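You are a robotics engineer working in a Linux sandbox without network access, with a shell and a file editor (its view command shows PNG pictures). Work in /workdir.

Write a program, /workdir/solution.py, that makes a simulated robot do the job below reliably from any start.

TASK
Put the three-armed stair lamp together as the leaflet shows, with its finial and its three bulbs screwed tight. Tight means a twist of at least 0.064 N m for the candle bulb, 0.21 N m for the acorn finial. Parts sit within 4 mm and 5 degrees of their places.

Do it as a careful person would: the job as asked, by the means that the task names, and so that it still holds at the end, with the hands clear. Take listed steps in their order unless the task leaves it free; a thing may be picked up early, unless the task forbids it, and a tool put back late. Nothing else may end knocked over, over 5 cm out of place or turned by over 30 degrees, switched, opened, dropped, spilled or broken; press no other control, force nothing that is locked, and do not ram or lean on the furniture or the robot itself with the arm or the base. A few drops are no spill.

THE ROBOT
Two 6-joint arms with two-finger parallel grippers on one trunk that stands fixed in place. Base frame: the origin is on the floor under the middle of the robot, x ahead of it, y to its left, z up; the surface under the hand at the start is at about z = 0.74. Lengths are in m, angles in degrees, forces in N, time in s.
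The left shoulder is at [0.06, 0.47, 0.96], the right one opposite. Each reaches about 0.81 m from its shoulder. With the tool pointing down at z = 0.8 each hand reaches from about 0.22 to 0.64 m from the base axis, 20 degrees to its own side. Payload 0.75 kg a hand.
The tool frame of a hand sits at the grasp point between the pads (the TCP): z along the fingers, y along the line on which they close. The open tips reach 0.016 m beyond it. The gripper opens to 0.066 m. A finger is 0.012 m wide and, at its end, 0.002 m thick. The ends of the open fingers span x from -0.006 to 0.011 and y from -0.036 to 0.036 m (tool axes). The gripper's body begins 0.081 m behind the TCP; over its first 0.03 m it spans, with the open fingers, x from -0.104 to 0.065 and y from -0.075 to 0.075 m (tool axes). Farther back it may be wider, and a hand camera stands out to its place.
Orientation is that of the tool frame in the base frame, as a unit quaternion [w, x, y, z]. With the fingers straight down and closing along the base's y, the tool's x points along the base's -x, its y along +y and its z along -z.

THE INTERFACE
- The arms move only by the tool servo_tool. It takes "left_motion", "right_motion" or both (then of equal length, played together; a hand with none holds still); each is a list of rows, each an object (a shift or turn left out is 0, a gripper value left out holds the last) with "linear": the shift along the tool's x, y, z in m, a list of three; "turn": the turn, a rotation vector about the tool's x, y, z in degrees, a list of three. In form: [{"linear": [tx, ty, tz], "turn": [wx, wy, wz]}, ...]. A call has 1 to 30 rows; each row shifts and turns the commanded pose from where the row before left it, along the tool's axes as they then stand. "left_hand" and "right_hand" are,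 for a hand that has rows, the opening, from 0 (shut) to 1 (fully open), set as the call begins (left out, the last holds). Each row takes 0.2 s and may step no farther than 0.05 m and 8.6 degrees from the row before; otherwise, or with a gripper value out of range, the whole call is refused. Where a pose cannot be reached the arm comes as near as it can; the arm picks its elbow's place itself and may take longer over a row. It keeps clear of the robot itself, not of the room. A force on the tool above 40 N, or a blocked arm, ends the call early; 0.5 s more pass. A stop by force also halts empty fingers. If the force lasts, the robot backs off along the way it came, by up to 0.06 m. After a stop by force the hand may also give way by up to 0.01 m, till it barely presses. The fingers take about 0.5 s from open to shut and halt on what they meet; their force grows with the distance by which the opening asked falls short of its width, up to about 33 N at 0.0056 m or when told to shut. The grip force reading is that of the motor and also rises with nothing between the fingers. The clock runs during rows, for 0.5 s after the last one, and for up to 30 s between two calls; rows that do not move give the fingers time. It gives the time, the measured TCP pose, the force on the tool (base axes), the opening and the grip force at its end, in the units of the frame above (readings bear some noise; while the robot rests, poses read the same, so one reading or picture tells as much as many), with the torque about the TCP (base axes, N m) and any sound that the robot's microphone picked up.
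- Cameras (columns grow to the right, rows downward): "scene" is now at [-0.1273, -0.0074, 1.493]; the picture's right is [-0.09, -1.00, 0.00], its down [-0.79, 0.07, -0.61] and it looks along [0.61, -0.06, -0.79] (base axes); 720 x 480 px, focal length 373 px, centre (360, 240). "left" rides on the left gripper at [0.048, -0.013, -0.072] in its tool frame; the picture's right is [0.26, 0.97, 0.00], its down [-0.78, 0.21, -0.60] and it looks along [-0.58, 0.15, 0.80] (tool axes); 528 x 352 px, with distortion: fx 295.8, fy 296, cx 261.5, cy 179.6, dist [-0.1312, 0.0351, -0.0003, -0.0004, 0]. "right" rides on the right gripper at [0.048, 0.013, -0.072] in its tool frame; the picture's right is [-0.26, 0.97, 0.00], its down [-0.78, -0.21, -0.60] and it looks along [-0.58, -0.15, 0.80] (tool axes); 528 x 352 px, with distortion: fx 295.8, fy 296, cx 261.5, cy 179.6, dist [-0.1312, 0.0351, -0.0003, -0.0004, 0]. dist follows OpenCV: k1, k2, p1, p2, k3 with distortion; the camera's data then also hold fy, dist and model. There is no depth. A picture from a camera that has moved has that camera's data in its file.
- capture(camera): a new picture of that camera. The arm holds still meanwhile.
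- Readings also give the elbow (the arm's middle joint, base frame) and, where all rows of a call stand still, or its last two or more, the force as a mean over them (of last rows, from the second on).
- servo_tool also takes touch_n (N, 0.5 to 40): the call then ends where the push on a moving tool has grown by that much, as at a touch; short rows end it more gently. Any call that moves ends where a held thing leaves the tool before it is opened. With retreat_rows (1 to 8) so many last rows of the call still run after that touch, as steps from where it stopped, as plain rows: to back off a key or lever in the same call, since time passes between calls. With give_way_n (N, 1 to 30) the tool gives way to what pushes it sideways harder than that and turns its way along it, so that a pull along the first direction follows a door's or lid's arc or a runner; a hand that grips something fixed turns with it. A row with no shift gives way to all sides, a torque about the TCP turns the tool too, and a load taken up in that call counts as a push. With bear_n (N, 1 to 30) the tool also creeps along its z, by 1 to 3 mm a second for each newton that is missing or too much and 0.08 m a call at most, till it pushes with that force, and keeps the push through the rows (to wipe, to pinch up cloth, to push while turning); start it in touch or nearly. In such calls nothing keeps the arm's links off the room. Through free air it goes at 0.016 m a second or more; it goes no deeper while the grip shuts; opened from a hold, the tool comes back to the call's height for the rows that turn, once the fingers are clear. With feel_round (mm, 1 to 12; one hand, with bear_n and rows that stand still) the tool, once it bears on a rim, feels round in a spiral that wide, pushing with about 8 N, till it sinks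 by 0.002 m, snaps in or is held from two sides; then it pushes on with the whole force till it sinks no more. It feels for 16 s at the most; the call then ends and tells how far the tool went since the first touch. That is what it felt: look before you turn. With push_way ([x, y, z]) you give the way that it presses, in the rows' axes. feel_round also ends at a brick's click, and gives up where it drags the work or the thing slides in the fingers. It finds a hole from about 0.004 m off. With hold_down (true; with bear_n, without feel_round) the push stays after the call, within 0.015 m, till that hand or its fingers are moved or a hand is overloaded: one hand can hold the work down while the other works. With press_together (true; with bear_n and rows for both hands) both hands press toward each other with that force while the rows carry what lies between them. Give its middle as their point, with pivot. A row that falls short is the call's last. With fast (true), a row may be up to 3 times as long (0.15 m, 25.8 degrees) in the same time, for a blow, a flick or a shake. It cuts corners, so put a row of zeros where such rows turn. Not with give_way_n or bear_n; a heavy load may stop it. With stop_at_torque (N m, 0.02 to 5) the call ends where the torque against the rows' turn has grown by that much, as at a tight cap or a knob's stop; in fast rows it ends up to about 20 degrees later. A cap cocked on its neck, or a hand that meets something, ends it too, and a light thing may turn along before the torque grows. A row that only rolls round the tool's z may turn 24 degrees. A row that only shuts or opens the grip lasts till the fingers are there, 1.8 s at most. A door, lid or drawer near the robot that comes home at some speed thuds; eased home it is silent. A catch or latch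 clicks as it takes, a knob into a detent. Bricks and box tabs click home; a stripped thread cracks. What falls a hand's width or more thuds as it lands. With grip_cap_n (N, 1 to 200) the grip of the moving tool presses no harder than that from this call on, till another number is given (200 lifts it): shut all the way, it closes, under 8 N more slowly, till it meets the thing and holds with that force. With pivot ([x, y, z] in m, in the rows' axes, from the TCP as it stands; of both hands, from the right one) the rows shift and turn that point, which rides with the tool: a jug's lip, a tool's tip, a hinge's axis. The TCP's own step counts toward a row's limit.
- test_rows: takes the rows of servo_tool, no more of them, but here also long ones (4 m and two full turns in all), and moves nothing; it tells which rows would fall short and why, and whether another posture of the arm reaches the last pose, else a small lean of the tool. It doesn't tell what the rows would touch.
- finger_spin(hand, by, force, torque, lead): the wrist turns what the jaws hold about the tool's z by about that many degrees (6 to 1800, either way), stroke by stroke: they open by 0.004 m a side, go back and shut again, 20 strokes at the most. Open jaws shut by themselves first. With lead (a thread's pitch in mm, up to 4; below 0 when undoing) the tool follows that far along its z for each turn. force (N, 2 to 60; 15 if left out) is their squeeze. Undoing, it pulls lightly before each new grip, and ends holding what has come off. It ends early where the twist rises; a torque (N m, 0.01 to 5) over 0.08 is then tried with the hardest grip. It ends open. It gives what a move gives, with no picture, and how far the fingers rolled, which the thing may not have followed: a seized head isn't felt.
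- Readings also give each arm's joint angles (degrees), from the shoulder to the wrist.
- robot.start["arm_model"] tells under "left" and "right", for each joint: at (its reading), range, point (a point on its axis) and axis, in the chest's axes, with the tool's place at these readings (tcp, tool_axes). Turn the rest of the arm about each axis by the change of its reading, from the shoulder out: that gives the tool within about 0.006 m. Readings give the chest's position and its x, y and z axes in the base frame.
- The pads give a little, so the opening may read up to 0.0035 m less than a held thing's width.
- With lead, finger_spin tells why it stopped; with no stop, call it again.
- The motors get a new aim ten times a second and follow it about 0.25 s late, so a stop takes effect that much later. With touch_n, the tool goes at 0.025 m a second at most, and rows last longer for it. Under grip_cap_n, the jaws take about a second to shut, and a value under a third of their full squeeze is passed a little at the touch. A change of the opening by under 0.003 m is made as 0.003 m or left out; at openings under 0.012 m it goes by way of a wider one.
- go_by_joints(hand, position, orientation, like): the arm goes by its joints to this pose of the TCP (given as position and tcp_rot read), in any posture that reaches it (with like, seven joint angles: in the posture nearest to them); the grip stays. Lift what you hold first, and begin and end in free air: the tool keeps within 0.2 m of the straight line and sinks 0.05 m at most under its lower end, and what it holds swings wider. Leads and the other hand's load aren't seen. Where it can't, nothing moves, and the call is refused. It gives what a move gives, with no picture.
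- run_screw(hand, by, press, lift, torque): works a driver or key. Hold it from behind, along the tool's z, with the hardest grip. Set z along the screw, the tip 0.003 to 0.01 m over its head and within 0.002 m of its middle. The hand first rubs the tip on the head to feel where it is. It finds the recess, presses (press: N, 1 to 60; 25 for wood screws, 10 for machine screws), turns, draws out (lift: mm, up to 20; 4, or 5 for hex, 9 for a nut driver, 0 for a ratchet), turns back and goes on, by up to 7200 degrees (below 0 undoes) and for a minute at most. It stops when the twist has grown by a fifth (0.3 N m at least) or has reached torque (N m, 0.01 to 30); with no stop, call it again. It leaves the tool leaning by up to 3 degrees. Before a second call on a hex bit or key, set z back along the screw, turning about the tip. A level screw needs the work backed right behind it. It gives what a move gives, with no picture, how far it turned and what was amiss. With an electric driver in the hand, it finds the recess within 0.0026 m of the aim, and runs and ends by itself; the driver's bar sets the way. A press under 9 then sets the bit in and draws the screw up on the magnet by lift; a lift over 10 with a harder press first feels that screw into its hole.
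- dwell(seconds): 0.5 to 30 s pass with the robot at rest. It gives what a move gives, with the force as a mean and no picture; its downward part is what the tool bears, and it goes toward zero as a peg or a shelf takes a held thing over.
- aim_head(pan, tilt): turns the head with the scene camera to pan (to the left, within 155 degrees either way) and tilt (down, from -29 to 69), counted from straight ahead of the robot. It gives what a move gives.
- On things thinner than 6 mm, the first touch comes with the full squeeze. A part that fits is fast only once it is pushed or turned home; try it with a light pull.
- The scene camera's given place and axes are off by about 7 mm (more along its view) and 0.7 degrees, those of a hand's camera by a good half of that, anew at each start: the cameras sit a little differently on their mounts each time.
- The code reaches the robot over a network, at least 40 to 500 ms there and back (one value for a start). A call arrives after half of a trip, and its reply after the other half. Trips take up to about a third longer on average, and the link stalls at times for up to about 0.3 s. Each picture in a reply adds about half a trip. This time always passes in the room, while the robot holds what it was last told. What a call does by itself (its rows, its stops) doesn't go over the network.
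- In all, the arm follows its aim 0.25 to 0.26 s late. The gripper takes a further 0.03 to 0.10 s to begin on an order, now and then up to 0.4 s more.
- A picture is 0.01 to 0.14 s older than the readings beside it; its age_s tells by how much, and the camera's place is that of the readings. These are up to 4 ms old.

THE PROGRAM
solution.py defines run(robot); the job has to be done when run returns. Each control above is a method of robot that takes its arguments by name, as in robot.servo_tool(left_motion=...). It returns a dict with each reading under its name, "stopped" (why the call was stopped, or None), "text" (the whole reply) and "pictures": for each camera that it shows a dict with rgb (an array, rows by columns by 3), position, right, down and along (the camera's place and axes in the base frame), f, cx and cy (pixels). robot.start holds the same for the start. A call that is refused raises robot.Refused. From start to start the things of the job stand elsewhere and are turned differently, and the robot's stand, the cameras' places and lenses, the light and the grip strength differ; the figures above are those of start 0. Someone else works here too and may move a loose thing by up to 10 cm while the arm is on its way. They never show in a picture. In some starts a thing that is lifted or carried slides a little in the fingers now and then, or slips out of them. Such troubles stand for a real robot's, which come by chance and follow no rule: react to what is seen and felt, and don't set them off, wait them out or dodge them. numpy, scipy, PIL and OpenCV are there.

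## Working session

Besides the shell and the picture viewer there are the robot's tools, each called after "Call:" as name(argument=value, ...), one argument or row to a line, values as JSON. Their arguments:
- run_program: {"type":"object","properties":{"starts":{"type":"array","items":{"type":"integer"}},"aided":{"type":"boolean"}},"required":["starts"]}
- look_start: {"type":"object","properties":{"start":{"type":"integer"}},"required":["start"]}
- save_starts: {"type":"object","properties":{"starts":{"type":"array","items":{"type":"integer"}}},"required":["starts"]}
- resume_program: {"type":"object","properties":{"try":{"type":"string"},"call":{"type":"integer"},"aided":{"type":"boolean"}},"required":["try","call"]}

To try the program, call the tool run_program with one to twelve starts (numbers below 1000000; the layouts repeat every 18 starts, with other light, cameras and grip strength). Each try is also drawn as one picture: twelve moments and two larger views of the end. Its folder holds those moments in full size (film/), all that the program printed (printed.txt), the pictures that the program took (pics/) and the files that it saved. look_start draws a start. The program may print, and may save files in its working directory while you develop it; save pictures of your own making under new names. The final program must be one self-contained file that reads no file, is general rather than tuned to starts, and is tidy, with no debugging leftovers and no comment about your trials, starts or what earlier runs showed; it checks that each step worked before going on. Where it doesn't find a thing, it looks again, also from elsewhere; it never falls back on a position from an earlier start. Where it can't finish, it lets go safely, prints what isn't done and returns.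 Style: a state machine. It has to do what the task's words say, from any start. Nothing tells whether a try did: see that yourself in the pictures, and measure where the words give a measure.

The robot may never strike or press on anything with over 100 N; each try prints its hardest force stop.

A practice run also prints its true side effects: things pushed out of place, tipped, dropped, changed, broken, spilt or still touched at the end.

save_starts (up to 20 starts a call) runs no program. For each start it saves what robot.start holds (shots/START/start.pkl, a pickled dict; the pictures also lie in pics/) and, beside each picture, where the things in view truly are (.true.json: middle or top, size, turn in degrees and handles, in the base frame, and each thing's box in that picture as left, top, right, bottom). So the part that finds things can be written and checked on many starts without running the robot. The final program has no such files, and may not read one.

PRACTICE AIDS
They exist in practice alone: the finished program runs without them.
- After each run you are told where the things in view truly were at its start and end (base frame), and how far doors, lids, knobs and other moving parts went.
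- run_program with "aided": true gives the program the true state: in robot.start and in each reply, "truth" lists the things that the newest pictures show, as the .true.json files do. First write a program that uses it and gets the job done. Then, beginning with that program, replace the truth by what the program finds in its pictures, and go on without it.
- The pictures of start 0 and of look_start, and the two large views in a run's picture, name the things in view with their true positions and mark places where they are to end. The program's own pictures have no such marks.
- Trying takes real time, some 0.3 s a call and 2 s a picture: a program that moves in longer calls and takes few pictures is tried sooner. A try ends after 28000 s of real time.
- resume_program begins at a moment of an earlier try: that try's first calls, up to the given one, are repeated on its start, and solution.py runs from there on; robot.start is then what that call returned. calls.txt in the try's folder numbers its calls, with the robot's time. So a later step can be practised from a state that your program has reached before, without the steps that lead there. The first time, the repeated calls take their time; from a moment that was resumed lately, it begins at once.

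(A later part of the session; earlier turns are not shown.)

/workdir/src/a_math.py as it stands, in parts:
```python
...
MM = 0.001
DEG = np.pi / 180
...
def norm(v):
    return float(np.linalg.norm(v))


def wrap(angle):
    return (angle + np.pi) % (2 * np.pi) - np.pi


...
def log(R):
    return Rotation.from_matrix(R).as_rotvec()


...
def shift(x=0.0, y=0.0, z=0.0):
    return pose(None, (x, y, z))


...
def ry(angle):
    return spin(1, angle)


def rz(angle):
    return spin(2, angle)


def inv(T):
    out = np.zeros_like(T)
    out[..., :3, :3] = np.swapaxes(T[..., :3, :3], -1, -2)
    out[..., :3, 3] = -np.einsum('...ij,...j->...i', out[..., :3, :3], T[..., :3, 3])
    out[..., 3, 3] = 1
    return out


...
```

```bash
cd /workdir; cat > src/b_arm.py <<'E'


# ---------------------------------------------------------------- the arms' kinematics

UPPER_ARM, ELBOW_OFFSET, FOREARM, WRIST_TO_TCP = 0.3, 0.06, 0.3, 0.2
JOINT_LOW = np.array([-168, -98, 22, -165, -99, -168]) * DEG
JOINT_HIGH = np.array([168, 66, 172, 165, 120, 168]) * DEG
FULL_OPENING = 0.066
TOOL_DOWN = ry(np.pi)


def shoulder(side):
    return np.array([0.06, 0.47 * side, 0.96])


def links(side, q):
    """The frames after each of the six joints, for one posture or a stack of them."""
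    frame, frames = shift(*shoulder(side)), []
    for step in (rz(-side * q[..., 0]), ry(q[..., 1]), shift(ELBOW_OFFSET, 0, UPPER_ARM) @ ry(q[..., 2]),
                 shift(z=FOREARM) @ rz(-side * q[..., 3]), ry(q[..., 4]),
                 rz(-side * q[..., 5]) @ shift(z=WRIST_TO_TCP)):
        frame = frame @ step
        frames.append(frame)
    return frames


def joint_twists(side, q):
    """Columns: the tool's turn about the base's origin and its shift, per radian of each joint."""
    frames = links(side, q)
    axes = np.array([f[:3, 1] if j in (1, 2, 4) else -side * f[:3, 2] for j, f in enumerate(frames)])
    return np.hstack([axes, np.cross([f[:3, 3] for f in frames], axes)]).T


def postures(side, T):
    """Both wrist solutions for each tool pose, as (..., 2, 6); NaN where the wrist is out of reach."""
    d = T[..., :3, 3] - WRIST_TO_TCP * T[..., :3, 2] - shoulder(side)
    span, upper = np.linalg.norm(d, axis=-1), np.hypot(UPPER_ARM, ELBOW_OFFSET)
    azimuth, slope = np.arctan2(d[..., 1], d[..., 0]), np.arccos(d[..., 2] / span)
    with np.errstate(invalid='ignore'):
        above = np.arccos((upper ** 2 + span ** 2 - FOREARM ** 2) / (2 * upper * span))
        below = np.arccos((FOREARM ** 2 + span ** 2 - upper ** 2) / (2 * FOREARM * span))
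    lift = slope - above - np.arctan2(ELBOW_OFFSET, UPPER_ARM)
    M = inv(rz(azimuth) @ ry(slope + below)) @ T
    roll, twirl = np.arctan2(M[..., 1, 2], M[..., 0, 2]), np.arctan2(M[..., 2, 1], -M[..., 2, 0])
    bend = np.arccos(np.clip(M[..., 2, 2], -1, 1))
    return np.stack([np.stack([-side * azimuth, lift, slope + below - lift, wrap(flip - side * roll),
                               sign * bend, wrap(flip - side * twirl)], -1)
                     for flip, sign in ((0, 1), (np.pi, -1))], -2)


def within_limits(q):
    return np.all((q > JOINT_LOW) & (q < JOINT_HIGH), -1)


def tool_facing(yaw, pitch=0.0, roll=0.0):
    """Tool orientation with its camera looking toward yaw and its fingers swung up that way by pitch."""
    return rz(yaw) @ ry(-np.asarray(pitch)) @ TOOL_DOWN @ rz(roll)
E
python3 - <<'E'
import pickle
for f in('src/a_math.py','src/b_arm.py'): exec(open(f).read())
np.set_printoptions(precision=3,suppress=True,linewidth=200)
from scipy.optimize import least_squares
for h,s in(('left',1),('right',-1)):
    D=[]
    for r in('005_start0','005_start18','004_start0'):
        for e in pickle.load(open(f'runs/{r}/log.pkl','rb')):
            if e['cam']==h: D.append((np.delete(e['read'][h+'_joint angles'],2)*DEG,np.array(e['read'][h+'_position']),np.array(e['read']['chest position']),e['read']['chest axes']))
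    Q=np.array([d[0] for d in D]); P=np.array([d[1] for d in D]); F=links(s,Q)
    E=P-F[5][:,:3,3]; print(h,E.mean(0)/MM,E.std(0)/MM, np.array([d[2] for d in D]).std(0), np.array([d[3] for d in D]).std(0).max())
    A=np.concatenate([np.tile(np.eye(3),(len(Q),1,1)),F[1][:,:3,[0,2]],F[2][:,:3,[0,2]],F[5][:,:3,:3]],2).reshape(-1,10)
    x=np.linalg.lstsq(A,E.ravel(),rcond=None)[0]; print(x/MM,(E.ravel()-A@x).std()/MM)
    q=postures(s,F[5]); print(np.abs(wrap(q-Q[:,None])).max(2).min(1).max())
E
```

```text
left [-0.309  0.219  0.439] [0.28  0.312 0.31 ] [0. 0. 0.] 4.9521236272565236e-05
[ 0.096 -0.015 -0.08  -0.514  0.099 -0.014 -0.109 -0.035 -0.017 -0.162] 0.27060772838117575
7.105427357601002e-15
right [-0.302 -0.261  0.411] [0.268 0.263 0.282] [0. 0. 0.] 0.0
[ 0.1   -0.02  -0.113 -0.576  0.354  0.05   0.059 -0.018  0.019 -0.144] 0.2410358365614761
1.3031960493613726
```

```bash
cd /workdir && ls -la . src dev runs
```

```text
.:
total 48
drwxr-xr-x  9 agent agent 4096 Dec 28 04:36 .
drwxr-xr-x 22 root  root  4096 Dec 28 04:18 ..
drwxr-xr-x  2 agent agent 4096 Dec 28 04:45 dev
drwxr-xr-x  2 agent agent 4096 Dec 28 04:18 pics
drwxr-xr-x  7 agent agent 4096 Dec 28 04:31 runs
drwxr-xr-x 20 agent agent 4096 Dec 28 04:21 shots
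-rw-r--r--  1 agent agent 7422 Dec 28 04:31 solution.py
drwxr-xr-x  2 agent agent 4096 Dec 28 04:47 src
drwxr-xr-x  3 agent agent 4096 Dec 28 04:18 start0
drwxr-xr-x  2 agent agent 4096 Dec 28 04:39 tmp

dev:
total 140
drwxr-xr-x 2 agent agent  4096 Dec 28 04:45 .
drwxr-xr-x 9 agent agent  4096 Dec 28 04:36 ..
-rw-r--r-- 1 agent agent  1808 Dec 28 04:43 G.json
-rw-r--r-- 1 agent agent  1821 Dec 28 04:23 base0.py
-rw-r--r-- 1 agent agent  2522 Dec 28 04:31 bot0.py
-rw-r--r-- 1 agent agent  2664 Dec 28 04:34 boxfit.py
-rw-r--r-- 1 agent agent   861 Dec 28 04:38 c1.py
-rw-r--r-- 1 agent agent   750 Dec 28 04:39 c2.py
-rw-r--r-- 1 agent agent 15997 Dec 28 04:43 c3.pkl
-rw-r--r-- 1 agent agent  4603 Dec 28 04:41 c3.py
-rw-r--r-- 1 agent agent   129 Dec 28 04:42 c4.py
-rw-r--r-- 1 agent agent  2245 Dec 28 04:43 c5.py
-rw-r--r-- 1 agent agent  2691 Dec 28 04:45 c6.py
-rw-r--r-- 1 agent agent  4511 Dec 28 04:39 cal.py
-rw-r--r-- 1 agent agent 11433 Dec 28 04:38 cams.pkl
-rw-r--r-- 1 agent agent  5409 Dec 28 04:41 cams_004_start0.pkl
-rw-r--r-- 1 agent agent  6321 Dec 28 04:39 cams_005_start0.pkl
-rw-r--r-- 1 agent agent  6322 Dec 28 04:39 cams_005_start18.pkl
-rw-r--r-- 1 agent agent   776 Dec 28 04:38 col0.py
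-rw-r--r-- 1 agent agent   491 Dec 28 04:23 e1.py
-rw-r--r-- 1 agent agent  2073 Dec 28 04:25 e2.py
-rw-r--r-- 1 agent agent  2676 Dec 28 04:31 e3.py
-rw-r--r-- 1 agent agent  3871 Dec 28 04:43 geo.py
-rw-r--r-- 1 agent agent  2224 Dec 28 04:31 kin.py
-rw-r--r-- 1 agent agent  1009 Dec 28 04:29 mont.py

runs:
total 28
drwxr-xr-x 7 agent agent 4096 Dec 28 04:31 .
drwxr-xr-x 9 agent agent 4096 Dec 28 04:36 ..
drwxr-xr-x 3 agent agent 4096 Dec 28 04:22 002_start6
drwxr-xr-x 4 agent agent 4096 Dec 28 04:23 003_start0
drwxr-xr-x 4 agent agent 4096 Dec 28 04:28 004_start0
drwxr-xr-x 4 agent agent 4096 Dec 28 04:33 005_start0
drwxr-xr-x 4 agent agent 4096 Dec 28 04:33 005_start18

src:
total 36
drwxr-xr-x 2 agent agent 4096 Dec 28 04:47 .
drwxr-xr-x 9 agent agent 4096 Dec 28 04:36 ..
-rw-r--r-- 1 agent agent 3044 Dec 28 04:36 a_math.py
-rw-r--r-- 1 agent agent 2589 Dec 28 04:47 b_arm.py
-rw-r--r-- 1 agent agent 9624 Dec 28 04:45 c_solid.py
-rw-r--r-- 1 agent agent 7855 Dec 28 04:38 e_view.py
```

```bash
cd /workdir && cat src/a_math.py src/b_arm.py src/c_solid.py src/e_view.py
```

```text
import cv2
import numpy as np
from scipy import ndimage
from scipy.spatial.transform import Rotation

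cv2.setNumThreads(1)

MM = 0.001
DEG = np.pi / 180
TABLE_Z = 0.74
UP = np.array([0.0, 0.0, 1.0])


# ---------------------------------------------------------------- poses

def unit(v):
    v = np.asarray(v, float)
    return v / np.maximum(np.linalg.norm(v, axis=-1, keepdims=True), 1e-12)


def norm(v):
    return float(np.linalg.norm(v))


def wrap(angle):
    return (angle + np.pi) % (2 * np.pi) - np.pi


def exp(turn):
    return Rotation.from_rotvec(turn).as_matrix()


def log(R):
    return Rotation.from_matrix(R).as_rotvec()


def pose(R=None, p=(0, 0, 0)):
    T = np.eye(4)
    if R is not None:
        T[:3, :3] = R
    T[:3, 3] = p
    return T


def shift(x=0.0, y=0.0, z=0.0):
    return pose(None, (x, y, z))


def spin(axis, angle):
    """Pose (or stack of poses) turned about the axis 0, 1 or 2."""
    c, s = np.cos(angle), np.sin(angle)
    T = np.zeros(np.shape(angle) + (4, 4)) + np.eye(4)
    i, j = (axis + 1) % 3, (axis + 2) % 3
    T[..., i, i], T[..., i, j], T[..., j, i], T[..., j, j] = c, -s, s, c
    return T


def rx(angle):
    return spin(0, angle)


def ry(angle):
    return spin(1, angle)


def rz(angle):
    return spin(2, angle)


def inv(T):
    out = np.zeros_like(T)
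    out[..., :3, :3] = np.swapaxes(T[..., :3, :3], -1, -2)
    out[..., :3, 3] = -np.einsum('...ij,...j->...i', out[..., :3, :3], T[..., :3, 3])
    out[..., 3, 3] = 1
    return out


def apply(T, points):
    points = np.asarray(points, float)
    if T.ndim == 2:
        return points @ T[:3, :3].T + T[:3, 3]
    return points @ np.swapaxes(T[..., :3, :3], -1, -2) + T[..., None, :3, 3]


def moved(T, by):
    return pose(T[:3, :3], T[:3, 3] + by)


def turned(T, turn, about):
    """T turned by a rotation vector about a point, both in the outer frame."""
    R = exp(turn)
    return pose(R, about - R @ about) @ T


def swing(a, b):
    """The shortest rotation vector that takes direction a to direction b."""
    axis = np.cross(unit(a), unit(b))
    angle = np.arctan2(norm(axis), unit(a) @ unit(b))
    if norm(axis) < 1e-9:
        axis = np.cross(a, (0.6, 0.8, 0.1))
    return unit(axis) * angle


def along(direction, origin=(0, 0, 0)):
    """A pose whose z axis has this direction."""
    return pose(exp(swing(UP, direction)), origin)


def twist(x):
    """Pose of a small step: three turns, then three shifts."""
    return pose(exp(x[:3]), x[3:6])


def untwist(T):
    return np.r_[log(T[:3, :3]), T[:3, 3]]


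def blend(A, B, part):
    turn = log(B[:3, :3] @ A[:3, :3].T)
    return pose(exp(turn * part) @ A[:3, :3], A[:3, 3] + part * (B[:3, 3] - A[:3, 3]))


def gap(A, B):
    """Distance and angle between two poses."""
    return norm(A[:3, 3] - B[:3, 3]), norm(log(A[:3, :3].T @ B[:3, :3]))


def lean(T):
    return float(np.arccos(np.clip(T[2, 2], -1, 1)))


def heading(v):
    return float(np.arctan2(v[1], v[0]))


def nearest_rotation(M):
    u, _, vt = np.linalg.svd(M)
    return u @ vt


# ---------------------------------------------------------------- the arms' kinematics

UPPER_ARM, ELBOW_OFFSET, FOREARM, WRIST_TO_TCP = 0.3, 0.06, 0.3, 0.2
JOINT_LOW = np.array([-168, -98, 22, -165, -99, -168]) * DEG
JOINT_HIGH = np.array([168, 66, 172, 165, 120, 168]) * DEG
FULL_OPENING = 0.066
TOOL_DOWN = ry(np.pi)


def shoulder(side):
    return np.array([0.06, 0.47 * side, 0.96])


def links(side, q):
    """The frames after each of the six joints, for one posture or a stack of them."""
    frame, frames = shift(*shoulder(side)), []
    for step in (rz(-side * q[..., 0]), ry(q[..., 1]), shift(ELBOW_OFFSET, 0, UPPER_ARM) @ ry(q[..., 2]),
                 shift(z=FOREARM) @ rz(-side * q[..., 3]), ry(q[..., 4]),
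                 rz(-side * q[..., 5]) @ shift(z=WRIST_TO_TCP)):
        frame = frame @ step
        frames.append(frame)
    return frames


def joint_twists(side, q):
    """Columns: the tool's turn about the base's origin and its shift, per radian of each joint."""
    frames = links(side, q)
    axes = np.array([f[:3, 1] if j in (1, 2, 4) else -side * f[:3, 2] for j, f in enumerate(frames)])
    return np.hstack([axes, np.cross([f[:3, 3] for f in frames], axes)]).T


def postures(side, T):
    """Both wrist solutions for each tool pose, as (..., 2, 6); NaN where the wrist is out of reach."""
    d = T[..., :3, 3] - WRIST_TO_TCP * T[..., :3, 2] - shoulder(side)
    span, upper = np.linalg.norm(d, axis=-1), np.hypot(UPPER_ARM, ELBOW_OFFSET)
    azimuth, slope = np.arctan2(d[..., 1], d[..., 0]), np.arccos(d[..., 2] / span)
    with np.errstate(invalid='ignore'):
        above = np.arccos((upper ** 2 + span ** 2 - FOREARM ** 2) / (2 * upper * span))
        below = np.arccos((FOREARM ** 2 + span ** 2 - upper ** 2) / (2 * FOREARM * span))
    lift = slope - above - np.arctan2(ELBOW_OFFSET, UPPER_ARM)
    M = inv(rz(azimuth) @ ry(slope + below)) @ T
    roll, twirl = np.arctan2(M[..., 1, 2], M[..., 0, 2]), np.arctan2(M[..., 2, 1], -M[..., 2, 0])
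    bend = np.arccos(np.clip(M[..., 2, 2], -1, 1))
    return np.stack([np.stack([-side * azimuth, lift, slope + below - lift, wrap(flip - side * roll),
                               sign * bend, wrap(flip - side * twirl)], -1)
                     for flip, sign in ((0, 1), (np.pi, -1))], -2)


def within_limits(q):
    return np.all((q > JOINT_LOW) & (q < JOINT_HIGH), -1)


def tool_facing(yaw, pitch=0.0, roll=0.0):
    """Tool orientation with its camera looking toward yaw and its fingers swung up that way by pitch."""
    return rz(yaw) @ ry(-np.asarray(pitch)) @ TOOL_DOWN @ rz(roll)


# ---------------------------------------------------------------- solids

GREEN, BRASS, WOOD, WHITE, BROWN, BLACK, STEEL = range(7)
EDGE_STEP = 1.2 * MM


def steps(length, spacing=EDGE_STEP, least=1):
    n = max(least, int(np.ceil(length / spacing - 0.01)))
    return (np.arange(n) + 0.5) / n


def edge_rows(point, tangent, face_a, face_b, convex, sharp):
    """Edge samples: point, tangent, the normals of the two faces, and two flags."""
    shape = np.broadcast_shapes(*(np.shape(v) for v in (point, tangent, face_a, face_b)))
    columns = [np.broadcast_to(v, shape).reshape(-1, 3) for v in (point, tangent, face_a, face_b)]
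    return np.hstack(columns + [np.tile([convex, sharp], (len(columns[0]), 1))])


class Lathe:
    """A turned solid. The outline (radius, height in mm) runs out along the bottom and in along the top."""

    def __init__(self, outline, material, T=np.eye(4), sides=48):
        self.outline = np.array(outline, float) * MM
        self.material, self.T, self.sides = material, T, sides

    def edges(self):
        def ring(r, z, angle):
            r, z, angle = np.broadcast_arrays(r, z, angle)
            return np.stack([r * np.cos(angle), r * np.sin(angle), z], -1)

        corners = self.outline
        runs = np.roll(corners, -1, 0) - corners
        normals = unit(runs[:, ::-1] * [1, -1])
        seams = 2 * np.pi * np.arange(self.sides)[:, None] / self.sides
        half = np.pi / self.sides
        rows = []
        for (r, z), run, before, after in zip(corners, runs, np.roll(normals, 1, 0), normals):
            if r > 0:
                angle = 2 * np.pi * steps(2 * np.pi * r, least=16)
                rows.append(edge_rows(ring(r, z, angle), ring(1, 0, angle + np.pi / 2), ring(*before, angle),
                                      ring(*after, angle), before[0] * after[1] > before[1] * after[0],
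                                      before @ after < 0.75))
            if after[0] > 0.05:
                t = steps(norm(run))
                rows.append(edge_rows(ring(r + t * run[0], z + t * run[1], seams), ring(*unit(run), seams),
                                      ring(*after, seams - half), ring(*after, seams + half), 1, 0))
        return np.vstack(rows)

    def distance(self, points):
        points = apply(inv(self.T), points)
        r, z = np.hypot(points[:, 0], points[:, 1]), points[:, 2]
        best, inside = np.full(len(r), 1.0), np.zeros(len(r), bool)
        for (r0, z0), (r1, z1) in zip(self.outline, np.roll(self.outline, -1, 0)):
            if r0 == 0 and r1 == 0:
                continue
            dr, dz = r1 - r0, z1 - z0
            t = np.clip(((r - r0) * dr + (z - z0) * dz) / (dr * dr + dz * dz), 0, 1)
            best = np.minimum(best, (r - r0 - t * dr) ** 2 + (z - z0 - t * dz) ** 2)
            if dz:
                inside ^= ((z0 > z) != (z1 > z)) & (r < r0 + (z - z0) * dr / dz)
        return np.sqrt(best) * np.where(inside, -1, 1)


class Block:
    """A box between the given limits in mm; as a hollow, it is cut out of the other solids."""

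    def __init__(self, x, y, z, material, T=np.eye(4), hollow=False):
        limits = np.array([x, y, z], float) * MM
        self.half = (limits[:, 1] - limits[:, 0]) / 2
        self.material, self.T, self.hollow = material, T @ shift(*limits.mean(1)), hollow

    def edges(self):
        axes, rows = np.eye(3), []
        for k in range(3):
            run = (2 * steps(2 * self.half[k]) - 1)[:, None] * self.half[k] * axes[k]
            for a in (axes[k - 1], -axes[k - 1]):
                for b in (axes[k - 2], -axes[k - 2]):
                    points = run + (a + b) * self.half
                    if self.hollow:
                        rows.append(edge_rows(points, axes[k], a, -b, 1, 1))
                        rows.append(edge_rows(points, axes[k], b, -a, 1, 1))
                    else:
                        rows.append(edge_rows(points, axes[k], a, b, 1, 1))
        return np.vstack(rows)

    def distance(self, points):
        q = np.abs(apply(inv(self.T), points)) - self.half


def tube(path, radius, material):
    """Round-ended pieces along a path of (x, z) points in mm."""
    pieces = []
    for (x0, z0), (x1, z1) in zip(path, path[1:]):
        length = np.hypot(x1 - x0, z1 - z0)
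        cap = [(radius * np.sin(a), radius * np.cos(a)) for a in np.arange(4) * np.pi / 6]
        outline = [(r, -h) for r, h in cap] + [(r, length + h) for r, h in cap[::-1]]
        pieces.append(Lathe(outline, material, along((x1 - x0, 0, z1 - z0), (x0 * MM, 0, z0 * MM)), 32))
    return pieces


class Shape:
    """A part made of solids, with its edges, a distance field and sample points on its skin."""

    def __init__(self, solids, grid=1.0 * MM):
        self.solids = solids
        rows = self.raw_edges()
        self.kept = self.real_edges(rows)
        rows = rows[self.kept]
        self.point, self.tangent, self.face_a, self.face_b = (rows[:, i:i + 3] for i in (0, 3, 6, 9))
        self.convex, self.sharp, self.material = rows[:, 12] > 0, rows[:, 13] > 0, rows[:, 14].astype(int)
        low, high = self.point.min(0), self.point.max(0)
        self.centre = (low + high) / 2
        self.radius = float(np.linalg.norm(self.point - self.centre, axis=1).max())
        self.grid, self.origin = grid, low - 4 * MM
        size = np.ceil((high + 4 * MM - self.origin) / grid).astype(int) + 1
        layer = np.indices(size[1:]).reshape(2, -1).T
        self.field = np.array([self.exact_distance(self.origin + grid * np.c_[np.full(len(layer), i), layer])
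                               for i in range(size[0])], np.float32).reshape(size)

    def raw_edges(self):
        rows = []
        for solid in self.solids:
            e = solid.edges()
            vectors = (e[:, 3:12].reshape(-1, 3) @ solid.T[:3, :3].T).reshape(-1, 9)
            rows.append(np.c_[apply(solid.T, e[:, :3]), vectors, e[:, 12:], np.full(len(e), solid.material)])
        return np.vstack(rows)

    def real_edges(self, rows):
        """Those samples that lie on the skin, with air outside both their faces."""
        point, a, b = rows[:, :3], rows[:, 6:9], rows[:, 9:12]
        inward = np.where(rows[:, 12:13] > 0, -0.3 * MM, 0.3 * MM)
        keep = self.exact_distance(point - 0.3 * MM * unit(a + b)) < 0
        for first, second in ((a, b), (b, a)):
            beside = inward * unit(second - first * np.sum(first * second, 1, keepdims=True)) * rows[:, 13:14]
            keep &= self.exact_distance(point + 0.3 * MM * first + beside) > 0.1 * MM
        return keep

    def exact_distance(self, points):
        best = np.full(len(points), 1.0)
        for solid in self.solids:
            d = solid.distance(points)
            best = np.maximum(best, -d) if getattr(solid, 'hollow', False) else np.minimum(best, d)
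        return best

    def distance(self, points):
        """Distance from the skin (below 0 inside); outside the field it is estimated from its border."""
        cells = (points.reshape(-1, 3) - self.origin) / self.grid
        clipped = np.clip(cells, 0, np.array(self.field.shape) - 1)
        inner = ndimage.map_coordinates(self.field, clipped.T, order=1, prefilter=False)
        outer = np.linalg.norm(cells - clipped, axis=1) * self.grid
        far = np.sqrt(np.maximum(inner - 4 * MM, 0) ** 2 + (outer + 4 * MM) ** 2)
        return np.where(outer > 0, np.maximum(far, inner), inner).reshape(points.shape[:-1])

    def blocks(self, points, eye, start=1.5 * MM):
        """Whether the part stands between each point and the eye (all in the part's frame)."""
        way = unit(eye - points)
        middle = np.sum((self.centre - points) * way, 1)
        chord = self.radius ** 2 - np.sum((self.centre - points) ** 2, 1) + middle ** 2
        chord = np.sqrt(np.maximum(chord, 0))
        t = np.maximum(middle - chord, start)
        end = np.minimum(middle + chord, np.linalg.norm(eye - points, axis=1))
        hit = np.zeros(len(points), bool)
        live = np.flatnonzero(t < end)
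        while len(live):
            d = self.distance(points[live] + t[live, None] * way[live])
            hit[live[d < -0.15 * MM]] = True
            t[live] += np.maximum(d, 1.5 * MM)
            live = live[(t[live] < end[live]) & ~hit[live]]
        return hit


class Wedge:
    """A solid between two level rectangles, each given as (x0, x1, y0, y1, z) in mm."""

    def __init__(self, low, high, material, T=np.eye(4)):
        self.material, self.T = material, T
        self.corners = np.array([[(x0, y0, z), (x1, y0, z), (x1, y1, z), (x0, y1, z)]
                                 for x0, x1, y0, y1, z in (low, high)], float) * MM
        bottom, top = self.corners
        self.sides = unit(np.cross(np.roll(bottom, -1, 0) - bottom, top - bottom))

    def edges(self):
        bottom, top = self.corners
        rows = []
        for k in range(4):
            for a, b, face in ((bottom[k], top[k], self.sides[k - 1]), (bottom[k], bottom[k - 3], -UP),
                               (top[k], top[k - 3], UP)):
                rows.append(edge_rows(a + steps(norm(b - a), 0.6 * MM)[:, None] * (b - a), unit(b - a),
                                      self.sides[k], face, 1, 1))
        return np.vstack(rows)

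    def distance(self, points):
        points = apply(inv(self.T), points)
        bottom, top = self.corners
        planes = np.c_[points @ self.sides.T - np.sum(self.sides * bottom, 1),
                       bottom[0, 2] - points[:, 2], points[:, 2] - top[0, 2]]
        return planes.max(1)


# ---------------------------------------------------------------- pictures

def table_colour(rgb):
    """Median colour of the green table top, or None where too little of it shows."""
    v = cv2.blur(rgb, (5, 5))[::4, ::4].reshape(-1, 3) + 1.0
    a, b = np.log(v[:, 0] / v[:, 1]), np.log(v[:, 2] / v[:, 1])
    green = (v[:, 1] > 60) & (v[:, 1] < 235) & (a < 0.01) & (a > -0.4) & (b < 0.05) & (b > -0.4) & (a + b < -0.14)
    return np.median(v[green], 0) if green.mean() > 0.02 else None


class View:
    """One picture with its camera: lens, pose T in the base frame, and what each pixel is made of."""

    def __init__(self, picture, T, tint=None):
        self.rgb = np.ascontiguousarray(picture['rgb'])
        self.height, self.width = self.rgb.shape[:2]
        self.focal = np.array([picture['f'], picture.get('fy', picture['f'])])
        self.middle = np.array([picture['cx'], picture['cy']]) - 0.5
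        self.dist = np.array(picture.get('dist', np.zeros(5)), float)
        self.T = T
        table = table_colour(self.rgb)
        table = np.array([137.0, 150.0, 124.0]) if table is None else table
        self.tint = table / table[1] if tint is None else tint
        colour = cv2.GaussianBlur(self.rgb.astype(np.float32), (0, 0), 0.7) / np.float32(self.tint * table[1])
        r, g, b = cv2.split(colour)
        self.signal = cv2.merge([(r + g + b) / 3, 2.0 * (r - g), 1.2 * (g - b)])
        self.share = material_shares(colour)
        self.hidden = np.zeros((self.height, self.width), np.uint8)

    def project(self, points):
        """Pixels of points given in the camera's frame."""
        xy = points[..., :2] / np.maximum(points[..., 2:], 0.005)
        k1, k2, p1, p2, _ = self.dist
        x, y = xy[..., 0], xy[..., 1]
        r2 = np.minimum(x * x + y * y, 2.5)
        bend = 1 + r2 * (k1 + k2 * r2)
        return self.middle + self.focal * np.stack([x * bend + 2 * p1 * x * y + p2 * (r2 + 2 * x * x),
                                                    y * bend + 2 * p2 * x * y + p1 * (r2 + 2 * y * y)], -1)

    def pixels(self, points):
        return self.project(apply(inv(self.T), points))

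    def rays(self, pixels):
        """Directions in the base frame through these pixels."""
        seen = (np.asarray(pixels, float) - self.middle) / self.focal
        xy = seen
        for _ in range(6):
            r2 = np.sum(xy * xy, -1, keepdims=True)
            xy = seen / (1 + r2 * (self.dist[0] + self.dist[1] * r2))
        return unit(np.concatenate([xy, np.ones_like(xy[..., :1])], -1) @ self.T[:3, :3].T)

    def on_level(self, pixels, z):
        """Where the rays through these pixels meet the level plane at height z."""
        rays = self.rays(pixels)
        return self.T[:3, 3] + rays * ((z - self.T[2, 3]) / np.minimum(rays[..., 2:], -1e-3))

    def clear(self, pixels, margin=2):
        """Whether pixels lie in the picture and not behind the robot."""
        u, v = np.rint(pixels[..., 0]).astype(int), np.rint(pixels[..., 1]).astype(int)
        inside = (u >= margin) & (u < self.width - margin) & (v >= margin) & (v < self.height - margin)
        return inside & (self.hidden[np.clip(v, 0, self.height - 1), np.clip(u, 0, self.width - 1)] == 0)

    def share_at(self, pixels, material):
        u = np.clip(np.rint(pixels[..., 0]).astype(int), 0, self.width - 1)
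        v = np.clip(np.rint(pixels[..., 1]).astype(int), 0, self.height - 1)
        return self.share[v, u, material]


# ---------------------------------------------------------------- fitting shapes to pictures

class Contour:
    """The edges of a shape that a view should show, and where the picture has them."""

    def __init__(self, view, shape, T, others=(), spacing=3.0):
        self.view, self.shape = view, shape
        local = inv(view.T) @ T
        eye = inv(local)[:3, 3]
        a = np.sum(shape.face_a * (eye - shape.point), 1)
        b = np.sum(shape.face_b * (eye - shape.point), 1)
        rim = (a * b < 0) & shape.convex
        index = np.flatnonzero(rim | (shape.sharp & (a > 0) & (b > 0)))
        points = apply(local, shape.point[index])
        pixels = view.project(points)
        keep = view.clear(pixels, 3) & (points[:, 2] > 0.02)
        index, pixels = index[keep], pixels[keep]
        outward = unit(shape.face_a[index] + shape.face_b[index])
        lifted = shape.point[index] + 0.3 * MM * outward
        keep = ~shape.blocks(lifted, eye)
        for other, place in others:
            into = inv(place) @ T
            keep[keep] = ~other.blocks(apply(into, lifted[keep]), apply(into, eye), 2.5 * MM)
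        cells = (pixels[keep] // spacing).astype(int) @ [1, 1000]
        chosen = np.flatnonzero(keep)[np.unique(cells, return_index=True)[1]]
        self.index = index[chosen]
        self.point, self.rim, self.material = shape.point[self.index], rim[self.index], shape.material[self.index]
        pixels = pixels[chosen]
        run = unit(view.project(apply(local, self.point + 0.1 * MM * shape.tangent[self.index])) - pixels)
        out = view.project(apply(local, self.point + 0.1 * MM * outward[chosen])) - pixels
        self.normal = run[:, ::-1] * [1, -1]
        self.normal *= np.where(np.sum(self.normal * out, 1) < 0, -1, 1)[:, None]
        self.found = pixels
        self.weight = np.zeros(len(pixels))

    def search(self, T, reach):
        """Looks across each edge, up to reach pixels either way, for the likeliest change of colour."""
        view, count = self.view, len(self.point)
        if not count:
            return
        pixels = view.pixels(apply(T, self.point))
        offsets = np.arange(-int(np.ceil(reach)) - 2, int(np.ceil(reach)) + 3)
        line = pixels[:, None] + offsets[:, None] * self.normal[:, None]
        signal = cv2.remap(view.signal, line.astype(np.float32), None, cv2.INTER_LINEAR, borderMode=cv2.BORDER_REPLICATE)
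        change = np.linalg.norm(signal[:, 2:] - signal[:, :-2], axis=2)
        before, here, after = change[:, :-2], change[:, 1:-1], change[:, 2:]
        peak = (here >= before) & (here > after)
        at = offsets[2:-2] + 0.5 * (after - before) / np.maximum(2 * here - before - after, 1e-6) * peak
        contrast = here / (0.25 + signal[:, 2:-2, 0])
        own = view.share_at(line, self.material[:, None])
        inner, outer = np.maximum(own[:, :-4], own[:, 1:-3]), own[:, 4:]
        likely = np.where(self.rim[:, None], (0.15 + 0.85 * inner) * (1 - 0.5 * outer),
                          0.1 + 0.5 * np.minimum(inner, outer))
        quality = peak * likely * contrast ** 2 / (contrast ** 2 + 0.1 ** 2) * view.clear(line[:, 2:-2])
        best = np.argmax(quality * np.exp(-0.5 * (at / (0.7 * reach)) ** 2), 1)
        rows = np.arange(count)
        self.found = pixels + (at[rows, best] * peak[rows, best])[:, None] * self.normal
        self.weight = quality[rows, best]

    def misses(self, T, camera=None):
        camera = self.view.T if camera is None else camera
        return np.sum((self.view.project(apply(inv(camera) @ T, self.point)) - self.found) * self.normal, 1)

    def slopes(self, T):
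        """How the misses change as the shape turns about the base's origin and shifts."""
        points = apply(T, self.point)
        here = self.view.pixels(points)
        by_shift = np.stack([np.sum((self.view.pixels(points + 1e-5 * e) - here) * self.normal, 1)
                             for e in np.eye(3)], 1) / 1e-5
        return np.hstack([np.cross(points, by_shift), by_shift])

    def support(self, T):
        """Share of the expected edges that the picture bears out, from 0 to 1."""
        if not len(self.point):
            return 0.0
        met = np.minimum(self.weight / np.where(self.rim, 0.4, 0.3), 1) * np.exp(-0.5 * (self.misses(T) / 1.0) ** 2)
        worth = np.where(self.rim, 1.0, 0.4)
        return float(met @ worth / worth.sum())
```

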